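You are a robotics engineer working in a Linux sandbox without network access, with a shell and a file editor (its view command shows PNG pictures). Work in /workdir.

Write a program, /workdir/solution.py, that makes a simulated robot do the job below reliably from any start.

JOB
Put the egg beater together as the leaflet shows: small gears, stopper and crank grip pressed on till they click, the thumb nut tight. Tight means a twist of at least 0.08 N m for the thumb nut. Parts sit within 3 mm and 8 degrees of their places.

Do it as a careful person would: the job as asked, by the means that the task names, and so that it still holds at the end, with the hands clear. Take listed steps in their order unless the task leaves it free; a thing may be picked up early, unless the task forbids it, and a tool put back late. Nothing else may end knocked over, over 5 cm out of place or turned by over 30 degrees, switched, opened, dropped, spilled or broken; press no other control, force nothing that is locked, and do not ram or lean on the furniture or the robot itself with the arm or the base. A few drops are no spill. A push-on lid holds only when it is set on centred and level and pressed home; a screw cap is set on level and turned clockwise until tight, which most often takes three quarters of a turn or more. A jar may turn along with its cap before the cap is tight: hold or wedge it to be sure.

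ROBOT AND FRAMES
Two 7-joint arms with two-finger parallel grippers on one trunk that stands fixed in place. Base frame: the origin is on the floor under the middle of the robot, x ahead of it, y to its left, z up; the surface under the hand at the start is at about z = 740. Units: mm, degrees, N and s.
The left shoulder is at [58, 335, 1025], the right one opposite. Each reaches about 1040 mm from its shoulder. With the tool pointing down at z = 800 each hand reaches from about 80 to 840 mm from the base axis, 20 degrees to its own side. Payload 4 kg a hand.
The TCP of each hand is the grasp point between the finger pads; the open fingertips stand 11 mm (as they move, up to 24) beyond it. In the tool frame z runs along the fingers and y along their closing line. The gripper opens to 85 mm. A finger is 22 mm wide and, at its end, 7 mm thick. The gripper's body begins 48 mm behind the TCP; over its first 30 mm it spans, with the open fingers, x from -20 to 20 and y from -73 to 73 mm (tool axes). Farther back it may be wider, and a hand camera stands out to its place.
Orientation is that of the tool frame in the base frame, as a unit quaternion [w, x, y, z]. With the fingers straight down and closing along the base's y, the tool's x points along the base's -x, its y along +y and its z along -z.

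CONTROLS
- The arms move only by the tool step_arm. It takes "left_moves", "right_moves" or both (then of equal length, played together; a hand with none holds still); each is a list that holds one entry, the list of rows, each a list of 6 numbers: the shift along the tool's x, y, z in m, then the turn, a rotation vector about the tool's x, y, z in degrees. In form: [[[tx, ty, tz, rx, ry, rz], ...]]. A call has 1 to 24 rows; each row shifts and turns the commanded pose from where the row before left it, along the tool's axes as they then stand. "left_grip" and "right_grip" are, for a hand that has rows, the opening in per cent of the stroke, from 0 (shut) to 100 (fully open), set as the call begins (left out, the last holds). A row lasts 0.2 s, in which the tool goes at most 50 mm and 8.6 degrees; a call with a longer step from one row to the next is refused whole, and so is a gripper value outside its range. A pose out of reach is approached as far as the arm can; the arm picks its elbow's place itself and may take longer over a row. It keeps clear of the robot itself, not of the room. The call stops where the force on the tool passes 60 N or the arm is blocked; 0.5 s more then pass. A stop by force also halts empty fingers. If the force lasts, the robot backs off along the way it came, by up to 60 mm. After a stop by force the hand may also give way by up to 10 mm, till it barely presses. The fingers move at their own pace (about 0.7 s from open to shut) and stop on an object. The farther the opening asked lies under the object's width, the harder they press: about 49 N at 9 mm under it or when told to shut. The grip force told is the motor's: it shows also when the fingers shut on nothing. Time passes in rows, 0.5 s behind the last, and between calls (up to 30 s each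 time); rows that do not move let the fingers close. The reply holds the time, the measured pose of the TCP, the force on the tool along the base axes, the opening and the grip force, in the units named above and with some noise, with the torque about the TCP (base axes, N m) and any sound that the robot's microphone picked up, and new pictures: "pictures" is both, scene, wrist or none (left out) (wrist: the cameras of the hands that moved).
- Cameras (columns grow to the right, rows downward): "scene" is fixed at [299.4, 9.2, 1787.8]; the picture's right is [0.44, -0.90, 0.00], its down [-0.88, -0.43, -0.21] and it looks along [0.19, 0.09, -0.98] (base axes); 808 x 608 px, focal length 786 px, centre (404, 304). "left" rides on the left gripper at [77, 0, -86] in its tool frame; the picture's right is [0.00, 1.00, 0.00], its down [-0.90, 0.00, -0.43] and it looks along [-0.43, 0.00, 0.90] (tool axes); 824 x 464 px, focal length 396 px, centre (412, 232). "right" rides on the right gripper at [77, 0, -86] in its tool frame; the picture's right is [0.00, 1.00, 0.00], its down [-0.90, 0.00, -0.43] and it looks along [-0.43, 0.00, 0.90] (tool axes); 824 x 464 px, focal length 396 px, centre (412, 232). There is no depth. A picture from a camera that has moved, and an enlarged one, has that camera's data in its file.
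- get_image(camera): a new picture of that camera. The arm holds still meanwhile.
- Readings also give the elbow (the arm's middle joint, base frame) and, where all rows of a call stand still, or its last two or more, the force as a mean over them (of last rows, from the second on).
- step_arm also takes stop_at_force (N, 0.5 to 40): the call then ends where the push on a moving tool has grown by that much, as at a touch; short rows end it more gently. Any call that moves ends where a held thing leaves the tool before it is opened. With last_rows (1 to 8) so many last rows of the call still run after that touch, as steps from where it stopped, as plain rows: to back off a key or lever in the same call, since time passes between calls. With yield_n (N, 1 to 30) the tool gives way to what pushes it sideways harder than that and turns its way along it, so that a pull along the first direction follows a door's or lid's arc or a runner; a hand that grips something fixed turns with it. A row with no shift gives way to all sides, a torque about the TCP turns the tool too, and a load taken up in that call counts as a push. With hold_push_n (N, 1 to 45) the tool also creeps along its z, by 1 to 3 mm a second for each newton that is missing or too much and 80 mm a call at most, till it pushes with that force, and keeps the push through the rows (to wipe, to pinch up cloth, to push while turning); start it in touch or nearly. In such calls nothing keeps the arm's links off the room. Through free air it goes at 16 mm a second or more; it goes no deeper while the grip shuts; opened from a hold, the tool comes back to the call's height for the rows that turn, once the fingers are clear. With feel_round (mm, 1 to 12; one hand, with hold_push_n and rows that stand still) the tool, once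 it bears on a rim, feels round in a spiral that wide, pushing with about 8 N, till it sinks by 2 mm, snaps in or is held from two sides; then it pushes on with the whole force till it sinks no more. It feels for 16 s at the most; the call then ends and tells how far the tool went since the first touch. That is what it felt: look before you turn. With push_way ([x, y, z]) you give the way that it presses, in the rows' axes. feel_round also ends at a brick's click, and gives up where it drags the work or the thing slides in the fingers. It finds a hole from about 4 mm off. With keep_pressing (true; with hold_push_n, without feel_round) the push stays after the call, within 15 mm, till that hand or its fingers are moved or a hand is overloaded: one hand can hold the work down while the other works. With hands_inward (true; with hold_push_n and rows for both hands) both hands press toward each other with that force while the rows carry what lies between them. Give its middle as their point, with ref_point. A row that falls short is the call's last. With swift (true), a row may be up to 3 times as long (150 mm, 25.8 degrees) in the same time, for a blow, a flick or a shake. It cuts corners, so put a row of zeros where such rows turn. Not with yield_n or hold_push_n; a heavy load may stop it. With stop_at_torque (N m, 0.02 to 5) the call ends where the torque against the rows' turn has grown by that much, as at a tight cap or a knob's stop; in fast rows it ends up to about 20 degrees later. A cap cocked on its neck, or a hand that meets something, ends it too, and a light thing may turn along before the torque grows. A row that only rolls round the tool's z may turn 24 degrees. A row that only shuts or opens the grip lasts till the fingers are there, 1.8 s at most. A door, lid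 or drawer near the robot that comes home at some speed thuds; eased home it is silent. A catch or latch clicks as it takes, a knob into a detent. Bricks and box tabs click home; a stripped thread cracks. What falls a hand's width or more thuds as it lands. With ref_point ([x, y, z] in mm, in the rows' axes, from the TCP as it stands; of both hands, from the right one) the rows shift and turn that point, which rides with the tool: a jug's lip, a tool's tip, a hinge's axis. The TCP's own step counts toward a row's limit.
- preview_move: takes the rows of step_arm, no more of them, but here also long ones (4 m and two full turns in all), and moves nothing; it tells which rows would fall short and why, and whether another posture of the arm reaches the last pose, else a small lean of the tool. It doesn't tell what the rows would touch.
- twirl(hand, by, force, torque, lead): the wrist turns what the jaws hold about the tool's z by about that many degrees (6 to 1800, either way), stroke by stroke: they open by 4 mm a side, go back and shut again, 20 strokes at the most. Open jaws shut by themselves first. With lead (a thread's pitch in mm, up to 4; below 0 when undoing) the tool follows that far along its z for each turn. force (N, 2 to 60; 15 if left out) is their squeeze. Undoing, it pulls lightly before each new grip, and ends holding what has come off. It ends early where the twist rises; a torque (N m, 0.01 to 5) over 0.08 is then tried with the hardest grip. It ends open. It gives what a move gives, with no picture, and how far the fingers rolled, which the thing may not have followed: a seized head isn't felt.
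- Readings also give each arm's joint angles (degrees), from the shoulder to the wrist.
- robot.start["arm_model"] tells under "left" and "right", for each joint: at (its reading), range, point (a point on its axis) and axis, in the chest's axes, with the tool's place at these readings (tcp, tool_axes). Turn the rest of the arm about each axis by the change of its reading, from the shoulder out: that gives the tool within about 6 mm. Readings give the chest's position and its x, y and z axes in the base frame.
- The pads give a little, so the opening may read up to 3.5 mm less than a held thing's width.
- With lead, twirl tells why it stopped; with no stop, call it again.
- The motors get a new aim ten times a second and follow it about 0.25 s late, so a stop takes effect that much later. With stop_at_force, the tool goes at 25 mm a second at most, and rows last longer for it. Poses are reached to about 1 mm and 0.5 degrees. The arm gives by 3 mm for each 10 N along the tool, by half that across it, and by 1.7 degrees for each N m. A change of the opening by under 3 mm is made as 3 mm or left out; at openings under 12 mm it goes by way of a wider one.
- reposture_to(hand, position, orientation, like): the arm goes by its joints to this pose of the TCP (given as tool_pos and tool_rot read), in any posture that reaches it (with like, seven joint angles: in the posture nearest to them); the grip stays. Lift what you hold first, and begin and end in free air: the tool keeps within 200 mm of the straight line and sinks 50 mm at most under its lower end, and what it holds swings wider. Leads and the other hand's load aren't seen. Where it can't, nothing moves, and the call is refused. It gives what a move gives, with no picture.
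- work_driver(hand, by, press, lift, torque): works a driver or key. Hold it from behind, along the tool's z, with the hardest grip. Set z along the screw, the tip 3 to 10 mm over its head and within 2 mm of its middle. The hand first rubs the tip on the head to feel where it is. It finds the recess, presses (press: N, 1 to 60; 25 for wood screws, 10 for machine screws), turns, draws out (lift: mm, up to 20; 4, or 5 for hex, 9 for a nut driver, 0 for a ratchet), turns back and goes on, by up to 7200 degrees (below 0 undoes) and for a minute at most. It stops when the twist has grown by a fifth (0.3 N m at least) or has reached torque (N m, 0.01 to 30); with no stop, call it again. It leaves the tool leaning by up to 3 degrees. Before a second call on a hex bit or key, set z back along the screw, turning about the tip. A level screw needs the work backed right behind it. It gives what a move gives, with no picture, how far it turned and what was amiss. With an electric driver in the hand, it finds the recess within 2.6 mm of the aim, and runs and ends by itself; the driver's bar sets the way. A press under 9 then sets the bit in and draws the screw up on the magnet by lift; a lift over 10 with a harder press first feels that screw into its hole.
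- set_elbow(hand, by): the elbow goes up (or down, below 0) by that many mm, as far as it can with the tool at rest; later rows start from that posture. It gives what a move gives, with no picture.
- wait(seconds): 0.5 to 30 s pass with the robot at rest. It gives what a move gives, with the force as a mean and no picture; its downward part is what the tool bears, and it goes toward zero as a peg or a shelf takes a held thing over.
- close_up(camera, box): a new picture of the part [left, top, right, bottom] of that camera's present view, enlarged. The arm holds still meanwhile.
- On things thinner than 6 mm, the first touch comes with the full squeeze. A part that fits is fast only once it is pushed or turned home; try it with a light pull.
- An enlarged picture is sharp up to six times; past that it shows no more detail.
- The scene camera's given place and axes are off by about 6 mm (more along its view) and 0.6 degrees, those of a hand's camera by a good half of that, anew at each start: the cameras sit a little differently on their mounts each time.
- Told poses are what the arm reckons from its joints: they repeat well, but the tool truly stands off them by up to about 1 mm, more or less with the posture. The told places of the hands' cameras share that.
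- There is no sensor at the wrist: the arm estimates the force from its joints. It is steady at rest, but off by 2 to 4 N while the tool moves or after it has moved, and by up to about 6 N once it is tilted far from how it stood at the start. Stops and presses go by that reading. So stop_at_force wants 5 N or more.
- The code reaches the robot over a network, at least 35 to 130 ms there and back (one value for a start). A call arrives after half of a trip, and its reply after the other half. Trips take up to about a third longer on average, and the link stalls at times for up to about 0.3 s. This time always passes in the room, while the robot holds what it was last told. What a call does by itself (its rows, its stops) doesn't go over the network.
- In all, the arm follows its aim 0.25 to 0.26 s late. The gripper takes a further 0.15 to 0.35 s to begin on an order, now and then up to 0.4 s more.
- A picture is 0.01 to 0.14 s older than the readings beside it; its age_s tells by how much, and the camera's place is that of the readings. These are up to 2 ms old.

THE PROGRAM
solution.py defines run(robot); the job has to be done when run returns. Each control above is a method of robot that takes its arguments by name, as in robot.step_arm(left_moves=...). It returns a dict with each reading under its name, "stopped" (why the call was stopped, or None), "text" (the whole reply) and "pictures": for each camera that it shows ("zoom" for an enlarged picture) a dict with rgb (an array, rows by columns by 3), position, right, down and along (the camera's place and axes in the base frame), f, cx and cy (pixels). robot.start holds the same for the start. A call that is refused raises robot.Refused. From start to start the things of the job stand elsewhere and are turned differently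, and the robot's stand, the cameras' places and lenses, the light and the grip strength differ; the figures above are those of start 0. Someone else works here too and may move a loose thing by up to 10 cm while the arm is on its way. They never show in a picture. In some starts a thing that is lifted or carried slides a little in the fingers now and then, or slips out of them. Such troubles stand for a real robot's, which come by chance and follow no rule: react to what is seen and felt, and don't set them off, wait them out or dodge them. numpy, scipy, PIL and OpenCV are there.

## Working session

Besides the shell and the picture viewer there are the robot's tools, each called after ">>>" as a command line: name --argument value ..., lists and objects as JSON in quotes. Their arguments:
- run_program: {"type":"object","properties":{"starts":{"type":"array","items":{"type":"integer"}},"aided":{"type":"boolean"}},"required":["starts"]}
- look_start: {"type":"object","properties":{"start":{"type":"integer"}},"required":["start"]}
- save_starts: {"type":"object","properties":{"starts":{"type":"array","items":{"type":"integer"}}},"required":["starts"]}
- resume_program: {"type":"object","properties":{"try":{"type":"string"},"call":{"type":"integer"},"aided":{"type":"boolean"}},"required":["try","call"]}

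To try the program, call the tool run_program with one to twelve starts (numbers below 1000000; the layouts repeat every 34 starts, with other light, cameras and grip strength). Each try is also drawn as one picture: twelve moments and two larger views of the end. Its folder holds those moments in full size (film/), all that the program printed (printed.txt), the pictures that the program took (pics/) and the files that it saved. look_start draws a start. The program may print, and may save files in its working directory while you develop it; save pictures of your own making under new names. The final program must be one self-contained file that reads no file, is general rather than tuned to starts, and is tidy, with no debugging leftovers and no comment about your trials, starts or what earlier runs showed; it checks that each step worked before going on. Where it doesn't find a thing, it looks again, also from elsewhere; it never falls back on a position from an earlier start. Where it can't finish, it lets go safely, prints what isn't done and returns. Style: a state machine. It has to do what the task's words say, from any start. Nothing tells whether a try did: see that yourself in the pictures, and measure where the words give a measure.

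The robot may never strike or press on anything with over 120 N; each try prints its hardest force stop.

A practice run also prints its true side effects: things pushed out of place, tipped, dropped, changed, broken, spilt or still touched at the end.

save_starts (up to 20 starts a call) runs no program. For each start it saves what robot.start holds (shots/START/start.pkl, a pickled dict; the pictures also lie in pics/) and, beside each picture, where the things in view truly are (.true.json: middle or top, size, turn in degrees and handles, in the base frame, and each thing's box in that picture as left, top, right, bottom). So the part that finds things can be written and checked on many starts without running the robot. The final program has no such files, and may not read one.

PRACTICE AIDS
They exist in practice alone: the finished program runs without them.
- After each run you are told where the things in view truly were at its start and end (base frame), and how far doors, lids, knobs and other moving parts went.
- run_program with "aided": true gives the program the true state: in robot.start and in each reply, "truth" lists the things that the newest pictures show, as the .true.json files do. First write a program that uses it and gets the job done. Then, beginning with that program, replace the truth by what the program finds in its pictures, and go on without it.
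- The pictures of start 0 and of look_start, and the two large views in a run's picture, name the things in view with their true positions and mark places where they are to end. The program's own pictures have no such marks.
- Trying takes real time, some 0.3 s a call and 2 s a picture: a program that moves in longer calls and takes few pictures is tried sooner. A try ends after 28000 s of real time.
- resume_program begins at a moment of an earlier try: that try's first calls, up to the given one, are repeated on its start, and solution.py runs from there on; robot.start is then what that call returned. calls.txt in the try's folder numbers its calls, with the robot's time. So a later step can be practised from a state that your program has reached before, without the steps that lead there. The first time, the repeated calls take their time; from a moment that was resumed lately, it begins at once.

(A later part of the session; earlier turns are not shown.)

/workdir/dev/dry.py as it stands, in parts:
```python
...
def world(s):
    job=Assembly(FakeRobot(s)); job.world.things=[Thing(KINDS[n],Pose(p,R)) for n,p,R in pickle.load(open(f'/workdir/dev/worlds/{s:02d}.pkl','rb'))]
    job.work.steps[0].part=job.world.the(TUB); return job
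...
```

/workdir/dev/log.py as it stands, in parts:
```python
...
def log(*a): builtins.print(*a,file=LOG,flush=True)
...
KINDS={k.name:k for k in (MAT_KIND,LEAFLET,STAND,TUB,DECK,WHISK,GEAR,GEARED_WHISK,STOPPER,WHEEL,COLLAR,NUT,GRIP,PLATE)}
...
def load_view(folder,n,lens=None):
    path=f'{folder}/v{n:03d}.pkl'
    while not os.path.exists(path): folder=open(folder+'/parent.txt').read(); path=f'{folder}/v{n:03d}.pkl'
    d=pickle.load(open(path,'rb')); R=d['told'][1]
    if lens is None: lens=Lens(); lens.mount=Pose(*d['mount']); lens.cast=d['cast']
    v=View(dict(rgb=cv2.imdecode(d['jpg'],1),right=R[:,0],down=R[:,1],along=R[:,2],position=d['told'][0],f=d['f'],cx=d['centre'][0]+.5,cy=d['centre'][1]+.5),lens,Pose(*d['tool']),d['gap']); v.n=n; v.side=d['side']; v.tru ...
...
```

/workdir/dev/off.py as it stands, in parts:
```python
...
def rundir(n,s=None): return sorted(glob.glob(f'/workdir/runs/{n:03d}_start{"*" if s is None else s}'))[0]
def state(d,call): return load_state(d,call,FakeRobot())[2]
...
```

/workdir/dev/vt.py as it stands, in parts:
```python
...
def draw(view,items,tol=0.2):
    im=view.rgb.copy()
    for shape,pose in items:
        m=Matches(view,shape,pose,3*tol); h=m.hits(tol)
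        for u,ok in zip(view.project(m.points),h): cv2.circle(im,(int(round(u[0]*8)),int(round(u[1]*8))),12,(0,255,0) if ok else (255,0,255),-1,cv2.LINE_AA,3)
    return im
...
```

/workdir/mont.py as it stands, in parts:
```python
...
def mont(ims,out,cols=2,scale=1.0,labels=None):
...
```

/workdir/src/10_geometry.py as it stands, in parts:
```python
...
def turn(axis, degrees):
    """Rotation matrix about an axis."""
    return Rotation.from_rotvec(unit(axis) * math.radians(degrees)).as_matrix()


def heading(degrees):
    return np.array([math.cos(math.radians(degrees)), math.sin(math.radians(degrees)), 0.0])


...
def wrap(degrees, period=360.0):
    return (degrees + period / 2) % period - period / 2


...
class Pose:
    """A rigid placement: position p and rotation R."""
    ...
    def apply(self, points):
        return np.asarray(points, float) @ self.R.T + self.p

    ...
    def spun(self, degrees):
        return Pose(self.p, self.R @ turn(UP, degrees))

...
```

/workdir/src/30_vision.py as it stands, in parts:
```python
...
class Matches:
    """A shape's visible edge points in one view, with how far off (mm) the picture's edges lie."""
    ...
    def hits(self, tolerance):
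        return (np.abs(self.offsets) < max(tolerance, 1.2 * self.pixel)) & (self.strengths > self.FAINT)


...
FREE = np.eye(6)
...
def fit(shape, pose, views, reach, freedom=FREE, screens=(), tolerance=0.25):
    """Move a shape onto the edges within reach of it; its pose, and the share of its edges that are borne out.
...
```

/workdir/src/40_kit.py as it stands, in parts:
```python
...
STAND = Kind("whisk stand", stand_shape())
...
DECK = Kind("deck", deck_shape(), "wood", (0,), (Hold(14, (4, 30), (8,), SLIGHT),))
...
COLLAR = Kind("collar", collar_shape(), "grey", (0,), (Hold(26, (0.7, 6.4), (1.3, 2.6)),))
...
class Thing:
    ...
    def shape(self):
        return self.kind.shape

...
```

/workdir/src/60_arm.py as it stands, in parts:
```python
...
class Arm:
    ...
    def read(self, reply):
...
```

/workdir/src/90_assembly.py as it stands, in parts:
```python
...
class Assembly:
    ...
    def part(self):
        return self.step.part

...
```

```bash
cd /workdir; grep -a -n "collar" runs/029_start1/log.txt | grep -a "recognise\|find_parts\|== pick\|judge" | cut -c1-170; cat > /tmp/a.py <<'E'
exec(open('/workdir/dev/off.py').read())
d=rundir(29,1)
V=[load_view(d,n) for n in (125,126,127,128)]
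for n in range(1,160):
    t=[(t['centre'],t.get('tilt')) for t in (load_view(d,n).truth or []) if 'collar' in t['name']]
    if t and (n<8 or t!=last): print(n,t)
    if t: last=t
job=state(d,572)
mont([draw(v,[(COLLAR.shape,job.part.pose)],0.3)[:,150:680] for v in V[:2]]+[v.rgb[:,150:680] for v in V[:2]],'/workdir/v/a.png',2,1.0,[1,2,3,4])
E
python3 /tmp/a.py; sed -n 1,60p src/65_finding.py
```

```text
26:   find_parts collar [('[ 358.27 -268.27  746.18] t0.0@0 y0.2', 0.83)]
117:   find_parts collar [('[521.97 -99.66 751.7 ] t53.1@95 y-1.0', 0.54)]
126:   recognise collar v74,75 0.50 [ 507.03 -104.1   761.21] t70.9@95 y2.5
343:   recognise collar v125,126 0.72 [ 504.16 -103.25  755.07] t49.7@96 y3.5
345:== pick @572 t1471 collar on the post left cost 17.7 w26L-60 relay False way [0. 0. 1.] tool-tilt 18
351:   recognise collar v127,128 0.74 [ 503.97 -101.45  751.84] t48.3@94 y-2.5
353:== pick @588 t1520 collar on the post right cost 18.1 w26L-70 relay False way [0. 0. 1.] tool-tilt 23
380:   find_parts collar [('[511.64  64.68 753.83] t76.5@-87 y4.0', 0.62)]
392:   recognise collar v141,142 0.42 [511.51  68.31 754.53] t74.2@-86 y3.1
406:   find_parts collar [('[ 358.13 -268.    747.34] t8.0@167 y21.4', 0.76)]
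412:   recognise collar v151,152 0.78 [ 358.23 -267.75  747.94] t0.0@0 y29.3
417:   recognise collar v153,154 0.78 [ 358.31 -267.94  748.1 ] t0.0@0 y33.3
419:== pick @689 t1726 collar on the post left cost 1.1 w26L0 relay False way [0. 0. 1.] tool-tilt 0
460:== judge @725 t1789 collar on the post offset [0.76 0.23] tilt 2.4 fastened False
1 [([359.0, -267.0, 751.0], 0)]
2 [([359.0, -267.0, 751.0], 0)]
3 [([359.0, -267.0, 751.0], 0)]
4 [([359.0, -267.0, 751.0], 0)]
5 [([359.0, -267.0, 751.0], 0)]
6 [([359.0, -267.0, 751.0], 0)]
7 [([359.0, -267.0, 751.0], 0)]
156 [([505.0, -18.0, 890.0], 1)]
157 [([506.0, -18.0, 890.0], 1)]
158 [([505.0, -15.0, 860.0], 0)]


# ---------------------------------------------------------------------------
# Finding things in pictures
# ---------------------------------------------------------------------------

MAT_TINT = np.array([-0.20, -0.14])
# The range of each colour's depth, and of its hue.
COLOURS = {"red": (0.2, 9, -30, 33), "yellow": (0.6, 9, 66, 110), "wood": (0.15, 0.85, 33, 105),
           "grey": (0, 0.17, -180, 181)}
SURE, PLAIN, LIKELY = 0.88, 0.5, 0.3


def has_colour(tints, kind):
    depth = np.hypot(tints[..., 0], tints[..., 1])
    hue = np.degrees(np.arctan2(tints[..., 1], tints[..., 0]))
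    ranges = (COLOURS[name] for name in kind.colours.split())
    return np.any([(depth >= pale) & (depth < deep) & (hue >= first) & (hue < last)
                   for pale, deep, first, last in ranges], axis=0)


def learn_cast(views, mat):
    """Set a camera's grey point from the mat, whose own tint is known."""
    patch = mat.pose.apply(level_shifts(160, 355, 10) + UP * MAT_THICKNESS)
    views[0].lens.cast = np.median(np.vstack([view.sample(view.raw_tints, patch) for view in views]), axis=0) - MAT_TINT


def colour_share(thing, views):
    """In the two views that suit it best, how much of a thing shows in its own colour."""
    shares = []
    for view in views:
        tints = view.sample(view.raw_tints, thing.pose.apply(thing.shape.core)) - view.lens.cast
        if len(tints) > 10:
            shares.append(float(has_colour(tints, thing.kind).mean()))
    return float(np.mean(sorted(shares)[-2:] or [0.0]))


def find_large(kind, poses, shifts, views):
    """A large thing that stands level, and how well the pictures bear it out."""
    results = []
    for pose in scan(kind.shape, poses, shifts, views, 6.0, 5):
        for turned in (pose, pose.spun(180)) if kind is DECK else (pose,):
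            results.append(fit(kind.shape, turned, views, 13.0, LEVEL, tolerance=2.5))
    pose, merit = max(results, key=lambda result: result[1])
    return Thing(kind, pose), merit


def resting(shape, R, middle, floor):
    """The pose with that rotation whose middle is over a point and whose lowest point is on a floor."""
    p = np.array(middle, float) - R @ shape.middle
    p[2] = floor - (shape.hull @ R[2]).min()
    return Pose(p, R)


@functools.lru_cache(maxsize=None)
def attitudes(kind, tilts=None):
    """The ways that a part may lie: at some tilts, or at any."""
    period = kind.shape.spin_period
    spins = np.arange(0.0, period, 6.0 if tilts else 10.0) if period else (0.0,)
    steepest = {DECK: 40, WHEEL: 40, GEAR: 90, COLLAR: 90}.get(kind, 180)
```

View /workdir/v/a.png

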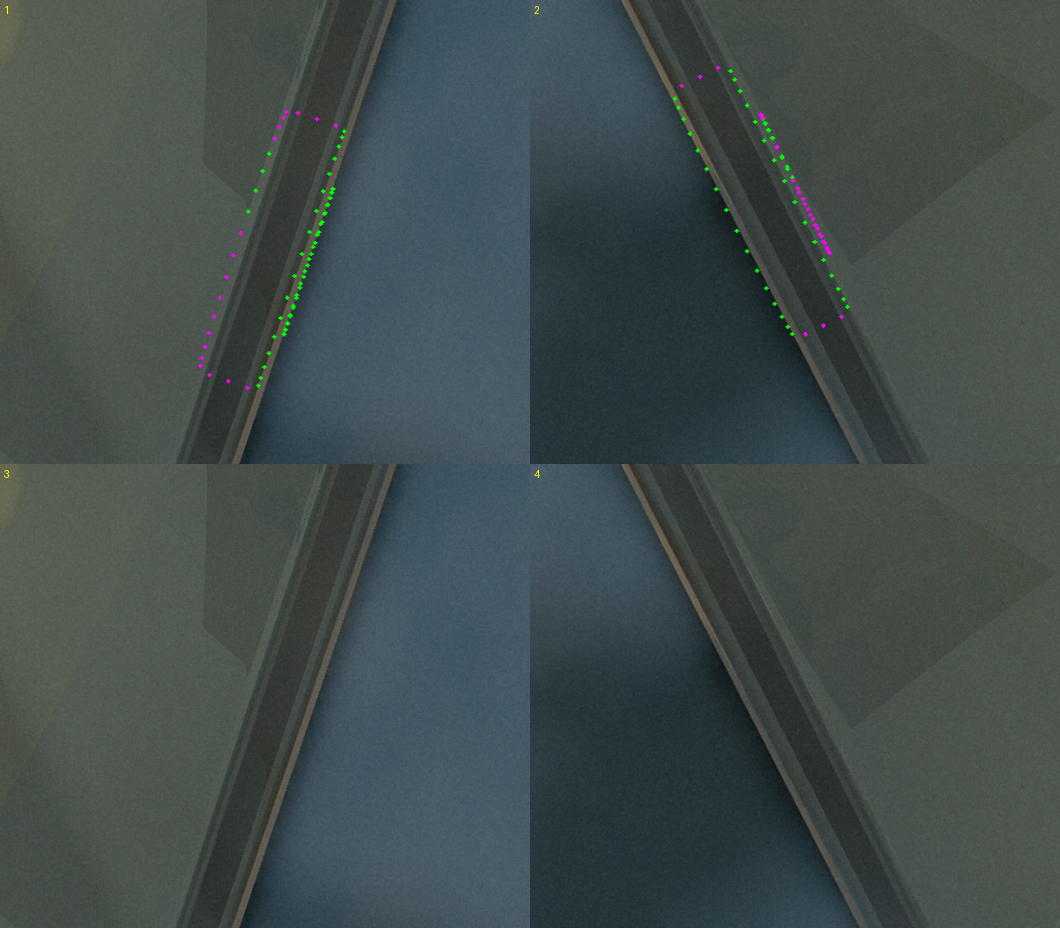

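```bash
cd /workdir; sed -n 1,30p src/10_geometry.py; grep -n "def frame" -A12 src/10_geometry.py; grep -n "def yaw" -B3 -A8 src/10_geometry.py; grep -n "def box_skin" -A10 src/20_shapes.py src/10_geometry.py; cat > /tmp/a.py <<'E'
exec(open('/workdir/dev/off.py').read())
import os,time,scipy.linalg
def least(shape,pose,views,screens):
    found=[Matches(v,shape,pose,1.5,screens) for v in views]
    n=np.vstack([m.normals for m in found]); h=np.concatenate([m.hits(0.5) for m in found])
    if len(n)<12: return 0,0
    pad=0.01*len(n)*np.eye(3)
    return h.mean(),scipy.linalg.eigh(n[h].T@n[h]+h.mean()*pad,n.T@n+pad,eigvals_only=True)[0]
rows=[]
for d in sorted(glob.glob('/workdir/runs/029_*')+glob.glob('/workdir/runs/024_*')):
    txt=open(d+'/log.txt').read(); call=None
    for l in txt.split('\n'):
        m=re.match(r'== \w+ @(\d+)',l)
        if m: call=int(m[1]); continue
        m=re.match(r' +recognise ([a-z ]+) v([\d,]+) ([\d.]+) \[(.*)\] t([\d.]+)@(-?\d+) y(-?[\d.]+)',l)
        if not m or float(m[3])<0.4: continue
        try: job=state(d,call)
        except Exception: continue
        kind=KINDS[m[1]]; V=[load_view(d,int(n)) for n in m[2].split(',')]
        R=turn(heading(float(m[6])+90),float(m[5])); P=Pose(np.array(m[4].split(),float),R)
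        P=min((P.spun(a) for a in range(360)),key=lambda p:abs(wrap(p.yaw-float(m[7]),360)))
        scr=[(t.shape,t.pose) for t in job.world.things if t.kind in (STAND,DECK) and t.kind is not kind]
        P,_=fit(kind.shape,P,V,1.0,FREE,scr)
        h,e=least(kind.shape,P,V,scr); mid=P.apply(kind.shape.middle)
        dist=min([np.linalg.norm(np.array(t['centre'])-mid) for v in V for t in (v.truth or []) if kind.name.split()[-1] in t['name']] or [999])
        rows.append((float(m[3]),h,e,dist))
        if dist>25 or h-e>0.2 or e<0.3: print(d[-11:],call,kind.name,m[3],f"h{h:.2f} e{e:.2f} dist {dist:.0f} t{P.tilt:.0f}",flush=True)
print(len(rows))
E
timeout 570 python3 /tmp/a.py
```

```text
import contextlib
import functools
import itertools
import math
import re
from dataclasses import dataclass, field

import cv2
import numpy as np
from scipy.spatial.transform import Rotation

# ---------------------------------------------------------------------------
# Geometry (mm and degrees)
# ---------------------------------------------------------------------------

UP = np.array([0.0, 0.0, 1.0])


def unit(v):
    v = np.asarray(v, float)
    return v / np.maximum(np.linalg.norm(v, axis=-1, keepdims=True), 1e-12)


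def turn(axis, degrees):
    """Rotation matrix about an axis."""
    return Rotation.from_rotvec(unit(axis) * math.radians(degrees)).as_matrix()


def heading(degrees):
    return np.array([math.cos(math.radians(degrees)), math.sin(math.radians(degrees)), 0.0])
45:def frame(z, x_hint=(1.0, 0.0, 0.0)):
46-    """Rotation matrix with this z axis and its x axis as near to the hint as can be."""
47-    z = unit(z)
48-    y = np.cross(z, x_hint)
49-    if np.linalg.norm(y) < 1e-6:
50-        y = np.cross(z, (0.3, 1.0, 0.2))
51-    y = unit(y)
52-    return np.column_stack([np.cross(y, z), y, z])
53-
54-
55-class Pose:
56-    """A rigid placement: position p and rotation R."""
57-
103-        return angle_between(self.axis, UP)
104-
105-    @property
106:    def yaw(self):
107-        return bearing(self.R[:, 0])
src/20_shapes.py:16:def box_skin(low, high, spacing):
src/20_shapes.py-17-    """Points all over a box's faces."""
src/20_shapes.py-18-    ticks = [np.linspace(a, b, 1 + math.ceil((b - a) / spacing)) for a, b in zip(low, high)]
src/20_shapes.py-19-    grid = np.stack(np.meshgrid(*ticks), axis=-1).reshape(-1, 3)
src/20_shapes.py-20-    return grid[np.any((grid == low) | (grid == high), axis=1)]
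src/20_shapes.py-21-
src/20_shapes.py-22-
src/20_shapes.py-23-def excess_distance(*excesses):
src/20_shapes.py-24-    """The distance from a solid, given how far points lie beyond it in some directions that are square."""
src/20_shapes.py-25-    outside = np.sqrt(sum(np.maximum(excess, 0.0) ** 2 for excess in excesses))
src/20_shapes.py-26-    return outside + np.minimum(functools.reduce(np.maximum, excesses), 0.0)
/024_start0 79 crank grip 0.74 h0.78 e0.55 dist 2 t69
/024_start0 401 stopper 0.66 h0.79 e0.59 dist 2 t1
024_start11 679 collar 0.42 h0.41 e0.22 dist 104 t66
024_start16 81 small gear 0.49 h0.47 e0.20 dist 381 t74
024_start23 854 crank grip 0.49 h0.40 e0.34 dist 460 t63
024_start23 854 crank grip 0.53 h0.69 e0.57 dist 110 t48
024_start23 962 crank grip 0.46 h0.47 e0.31 dist 415 t66
024_start23 1157 crank grip 0.53 h0.40 e0.25 dist 475 t69
024_start23 1295 crank grip 0.48 h0.46 e0.37 dist 460 t110
024_start31 795 crank grip 0.93 h0.85 e0.64 dist 1 t86
024_start31 873 crank grip 0.47 h0.52 e0.41 dist 556 t77
024_start31 873 crank grip 0.44 h0.29 e0.20 dist 316 t87
024_start31 973 crank grip 0.50 h0.45 e0.35 dist 554 t95
024_start31 979 crank grip 0.52 h0.59 e0.47 dist 557 t72
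024_start31 1123 crank grip 0.60 h0.45 e0.38 dist 439 t91
024_start31 1192 crank grip 0.45 h0.40 e0.35 dist 440 t94
024_start31 1192 crank grip 0.53 h0.61 e0.45 dist 419 t83
024_start31 1241 crank grip 0.57 h0.48 e0.43 dist 309 t64
024_start31 1309 crank grip 0.53 h0.35 e0.32 dist 306 t32
/024_start4 823 stopper 0.81 h0.72 e0.41 dist 3 t90
/029_start1 247 small gear 0.41 h0.44 e0.31 dist 358 t67
/029_start1 247 collar 0.50 h0.49 e0.15 dist 223 t71
/029_start1 563 collar 0.72 h0.59 e0.08 dist 222 t50
/029_start1 580 collar 0.74 h0.58 e0.07 dist 223 t48
/029_start1 622 collar 0.42 h0.51 e0.11 dist 365 t75
029_start15 897 crank grip 0.94 h0.71 e0.43 dist 1 t86
029_start18 390 stopper 0.77 h0.68 e0.44 dist 3 t91
029_start25 1207 crank grip 0.52 h0.26 e0.19 dist 525 t41
029_start25 1271 crank grip 0.40 h0.49 e0.33 dist 547 t120
029_start25 1318 crank grip 0.55 h0.63 e0.38 dist 36 t122
029_start25 1404 crank grip 0.45 h0.60 e0.45 dist 428 t89
431
```

```bash
cd /workdir; sed -i 's/if dist>25 or h-e>0.2 or e<0.3: print/if dist<25 and float(m[3])<0.75: print/' /tmp/a.py; timeout 570 python3 /tmp/a.py; sed -n '/== check @928/,$p' runs/029_start25/log.txt | grep -a "^==\|recognise\|find_parts\|thud" | grep -av "next_step\|choose_gr\|carry\|take_stock" | cut -c1-150 | sed -E 's/ +/ /g; s/crank grip( pressed on)?//' | sed -n '12,75p'
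```

```text
/024_start0 79 whisk 0.73 h0.83 e0.73 dist 2 t79
/024_start0 79 crank grip 0.74 h0.78 e0.55 dist 2 t69
/024_start0 401 stopper 0.66 h0.79 e0.59 dist 2 t1
024_start10 466 crank grip 0.72 h0.90 e0.85 dist 1 t70
024_start10 466 collar 0.67 h0.76 e0.63 dist 3 t2
024_start10 649 crank grip 0.72 h0.88 e0.79 dist 1 t68
024_start10 741 collar 0.58 h0.73 e0.61 dist 2 t1
024_start10 835 crank grip 0.64 h0.77 e0.62 dist 2 t70
024_start10 835 thumb nut 0.73 h0.83 e0.68 dist 1 t1
024_start11 187 whisk 0.72 h0.80 e0.75 dist 1 t79
024_start11 221 small gear 0.65 h0.72 e0.60 dist 1 t28
024_start11 333 stopper 0.66 h0.89 e0.81 dist 2 t1
024_start11 420 crank wheel 0.60 h0.62 e0.55 dist 23 t3
024_start23 221 whisk 0.43 h0.63 e0.50 dist 6 t94
024_start23 254 whisk 0.74 h0.86 e0.83 dist 2 t80
/024_start4 82 stopper 0.66 h0.75 e0.67 dist 1 t91
/024_start4 182 whisk 0.59 h0.63 e0.56 dist 4 t157
/024_start4 281 whisk 0.69 h0.81 e0.76 dist 0 t150
/024_start4 305 whisk 0.72 h0.86 e0.82 dist 1 t82
/024_start5 532 stopper 0.66 h0.84 e0.82 dist 1 t25
/029_start1 80 whisk 0.70 h0.83 e0.81 dist 2 t79
/029_start1 247 whisk 0.70 h0.80 e0.71 dist 1 t79
/029_start1 247 crank grip 0.73 h0.77 e0.61 dist 2 t85
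029_start15 78 stopper 0.58 h0.78 e0.70 dist 1 t90
029_start15 147 whisk 0.71 h0.91 e0.88 dist 2 t79
029_start15 361 stopper 0.65 h0.77 e0.68 dist 1 t90
029_start15 417 stopper 0.64 h0.92 e0.82 dist 1 t1
029_start15 471 crank wheel 0.68 h0.86 e0.83 dist 2 t0
029_start18 436 stopper 0.73 h0.79 e0.70 dist 1 t2
029_start25 398 stopper 0.72 h0.89 e0.81 dist 2 t1
029_start28 78 whisk 0.72 h0.73 e0.65 dist 1 t79
029_start28 175 whisk 0.74 h0.90 e0.86 dist 1 t79
029_start45 79 stopper 0.74 h0.92 e0.81 dist 1 t1
029_start45 209 whisk 0.70 h0.82 e0.79 dist 2 t80
/029_start6 163 whisk 0.69 h0.83 e0.67 dist 1 t80
/029_start6 529 thumb nut 0.68 h0.79 e0.70 dist 1 t26
/029_start7 78 whisk 0.69 h0.84 e0.77 dist 1 t79
/029_start7 147 whisk 0.68 h0.87 e0.84 dist 1 t79
/029_start7 173 whisk 0.73 h0.82 e0.70 dist 1 t79
/029_start7 415 stopper 0.60 h0.70 e0.52 dist 0 t6
/029_start7 451 stopper 0.62 h0.64 e0.45 dist 6 t8
/029_start7 548 collar 0.71 h0.71 e0.65 dist 2 t2
431
 recognise  v148,149 0.95 [533.21 103.41 756.67] t84.7@90 y0.1
== pick @1008 t2585  left cost 4.1 w23L-40 relay False way [0. 0. 1.] tool-tilt 45
== align @1019 t2603  
== set_down @1024 t2607  
 #1030 step_arm l {} -> [527.8 2. 933.8] F[ 1. -4.4 -0.1] M[0.46 0.15 0.32] gap 32.9 g0.1 heard: thud
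== check @1030 t2620  
 recognise  v155,156 0.19 [554.16 -28.73 860.69] t23.9@-130 y-118.5
== recover @1046 t2643  TROUBLE the crank grip is not to be seen in its place at check:2332
== look_afresh @1046 t2643  
 find_parts  [('[735.04 52.74 749.89] t85.5@-77 y12.5', 0.85)]
== locate @1074 t2677  
 recognise  v165,166 0.92 [735.09 51.47 748.51] t84.5@-77 y11.2
== pick @1082 t2694  left cost 7.8 w34L90 relay True way [0. 0. 1.] tool-tilt 29
== lay_down @1089 t2706  
== locate @1095 t2722  
 recognise  v169,170 0.96 [596.18 121.12 756.95] t84.6@-179 y33.1
== pick @1101 t2728  right cost 3.4 w23L40 relay False way [0. 0. 1.] tool-tilt 45
== align @1118 t2755  
== set_down @1123 t2759  
== check @1129 t2769  
 recognise  v176,177 0.89 [558.35 -28.12 848.3 ] t68.0@10 y-5.1
== judge @1141 t2785  offset [ 4.54 -8.83] tilt 68.0 fastened False
== pick @1141 t2787  right cost 4.4 w23L60 relay False way [0. 0. 1.] tool-tilt 12
== align @1150 t2802  
== set_down @1155 t2806  
== check @1161 t2820  
 recognise  v183,184 0.11 [557.38 -28.76 859.33] t12.0@94 y-98.3
== recover @1177 t2846  TROUBLE the crank grip is not to be seen in its place at check:2332
== look_afresh @1177 t2846  
 find_parts  [('[232.93 45.73 748.72] t90.9@-56 y34.3', 0.73)]
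 recognise  v193,194 0.39 [241.19 36.44 748.26] t84.5@-11 y38.2
 find_parts  [('[ 300.32 -243.29 745.02] t81.2@177 y9.6', 0.44)]
 recognise  v201,202 0.22 [ 269.16 -241.7 762.12] t104.6@2 y-157.0
 find_parts  [('[189.61 201.41 757.53] t100.6@101 y14.3', 0.45)]
 recognise  v209,210 0.52 [183.06 225.96 746.63] t40.9@67 y-2.0
== locate @1271 t2976  
 recognise  v211,212 0.36 [200.95 248.85 748.16] t70.6@-178 y26.6
 recognise  v213,214 0.40 [176.44 272. 761.86] t120.3@-85 y3.6
== recover @1283 t2992  TROUBLE the crank grip is not where it was at locate:2158
== look_afresh @1285 t2995  
 find_parts  [('[ 598.33 -139.4 748.24] t11.2@135 y3.4', 0.61)]
 recognise  v223,224 0.55 [ 612.26 -132.44 858.99] t122.5@128 y46.1
== locate @1324 t3050  
 recognise  v225,226 0.23 [ 602.41 -118.7 745.33] t91.5@-11 y152.6
 recognise  v227,228 0.85 [574.46 -84.14 841.79] t85.9@-9 y67.8
== pick @1338 t3078  right cost 6.1 w23L-70 relay False way [0. 0. 1.] tool-tilt 16
== align @1349 t3100  
== set_down @1354 t3105  
== check @1360 t3118  
 recognise  v234,235 0.17 [576.1 -23.92 839.3 ] t7.2@-155 y0.6
== recover @1374 t3142  TROUBLE the crank grip is not to be seen in its place at check:2332
== look_afresh @1374 t3142  
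 find_parts  [('[292.89 213.14 751.86] t80.5@90 y0.7', 0.9)]
== locate @1404 t3174  
 recognise  v244,245 0.28 [298.78 222. 743.25] t75.2@-180 y-2.7
 recognise  v246,247 0.45 [258.09 178.38 755.11] t88.3@96 y5.4
== recover @1418 t3194  TROUBLE the crank grip is not where it was at locate:2158
== finish @1420 t3198  
```

```bash
cd /workdir; cat > /tmp/a.py <<'E'
import glob,re,collections
R=collections.defaultdict(list)
for d in sorted(glob.glob('/workdir/runs/029_*')+glob.glob('/workdir/runs/024_*')):
    txt=open(d+'/log.txt').read()
    for m in re.finditer(r'== set_down @\d+ t\d+ (?:first |second )?(\w+ \w+).*\n((?: .*\n)*)== check',txt):
        R[m[1]].append(float(re.findall(r'height (-?[\d.]+)',m[2])[-1]))
for k,v in R.items(): print(k,sorted(round(x,1) for x in v))
E
python3 /tmp/a.py
```

```text
deck on [-1.1, -0.8, -0.8, -0.7, -0.7, -0.5, -0.4, -0.3, -0.3, -0.3, -0.3, -0.2, -0.2, -0.1, 0.2, 0.4, 0.4, 0.5, 0.5, 0.6]
whisk in [-2.5, -1.8, -1.8, -1.5, -1.4, -1.2, -1.0, -1.0, -1.0, -0.9, -0.9, -0.7, -0.6, -0.6, -0.5, -0.5, -0.4, -0.3, -0.3, -0.3, -0.1, -0.1, -0.1, -0.1, 0.0, 0.1, 0.1, 0.1, 0.1, 0.1, 0.2, 0.2, 0.3, 0.4, 0.4, 0.5, 0.6, 0.8, 1.2, 1.3]
small gear [0.5, 0.7, 0.7, 0.8, 1.1, 1.1, 1.1, 1.1, 1.2, 1.2, 1.2, 1.2, 1.3, 1.3, 1.3, 1.3, 1.3, 1.3, 1.4, 1.4, 1.4, 1.4, 1.5, 1.5, 1.5, 1.5, 1.5, 1.6, 1.6, 1.6, 1.7, 1.7, 1.7, 1.8, 1.8, 1.8, 1.9, 1.9, 2.0, 6.6]
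stopper pressed [-1.3, -1.1, -0.7, -0.7, -0.3, -0.3, -0.3, -0.0, 0.1, 0.2, 0.4, 0.6, 0.6, 1.0, 1.3, 1.3, 1.5, 1.7, 1.7, 1.8, 2.1, 2.2]
crank wheel [-0.1, 0.1, 0.1, 0.2, 0.5, 0.5, 0.6, 0.7, 0.8, 0.8, 0.8, 0.9, 1.1, 1.1, 1.2, 1.4, 1.4, 3.8]
collar on [-0.8, -0.7, -0.1, 0.2, 0.2, 0.4, 0.6, 0.6, 0.7, 0.7, 0.7, 0.8, 0.8, 0.9, 1.1, 1.2, 1.3]
thumb nut [6.9, 6.9, 7.0, 7.1, 7.2, 7.3, 7.3, 7.3, 7.3, 7.4, 7.4, 7.5, 7.5, 7.6, 7.7, 8.2]
crank grip [-2.3, -2.1, -2.1, -2.0, -1.9, -1.7, -1.1, -0.7, -0.6, -0.5, 0.4, 0.4, 0.4, 0.7, 0.7, 0.8, 0.9, 1.0, 1.0, 9.8]
```

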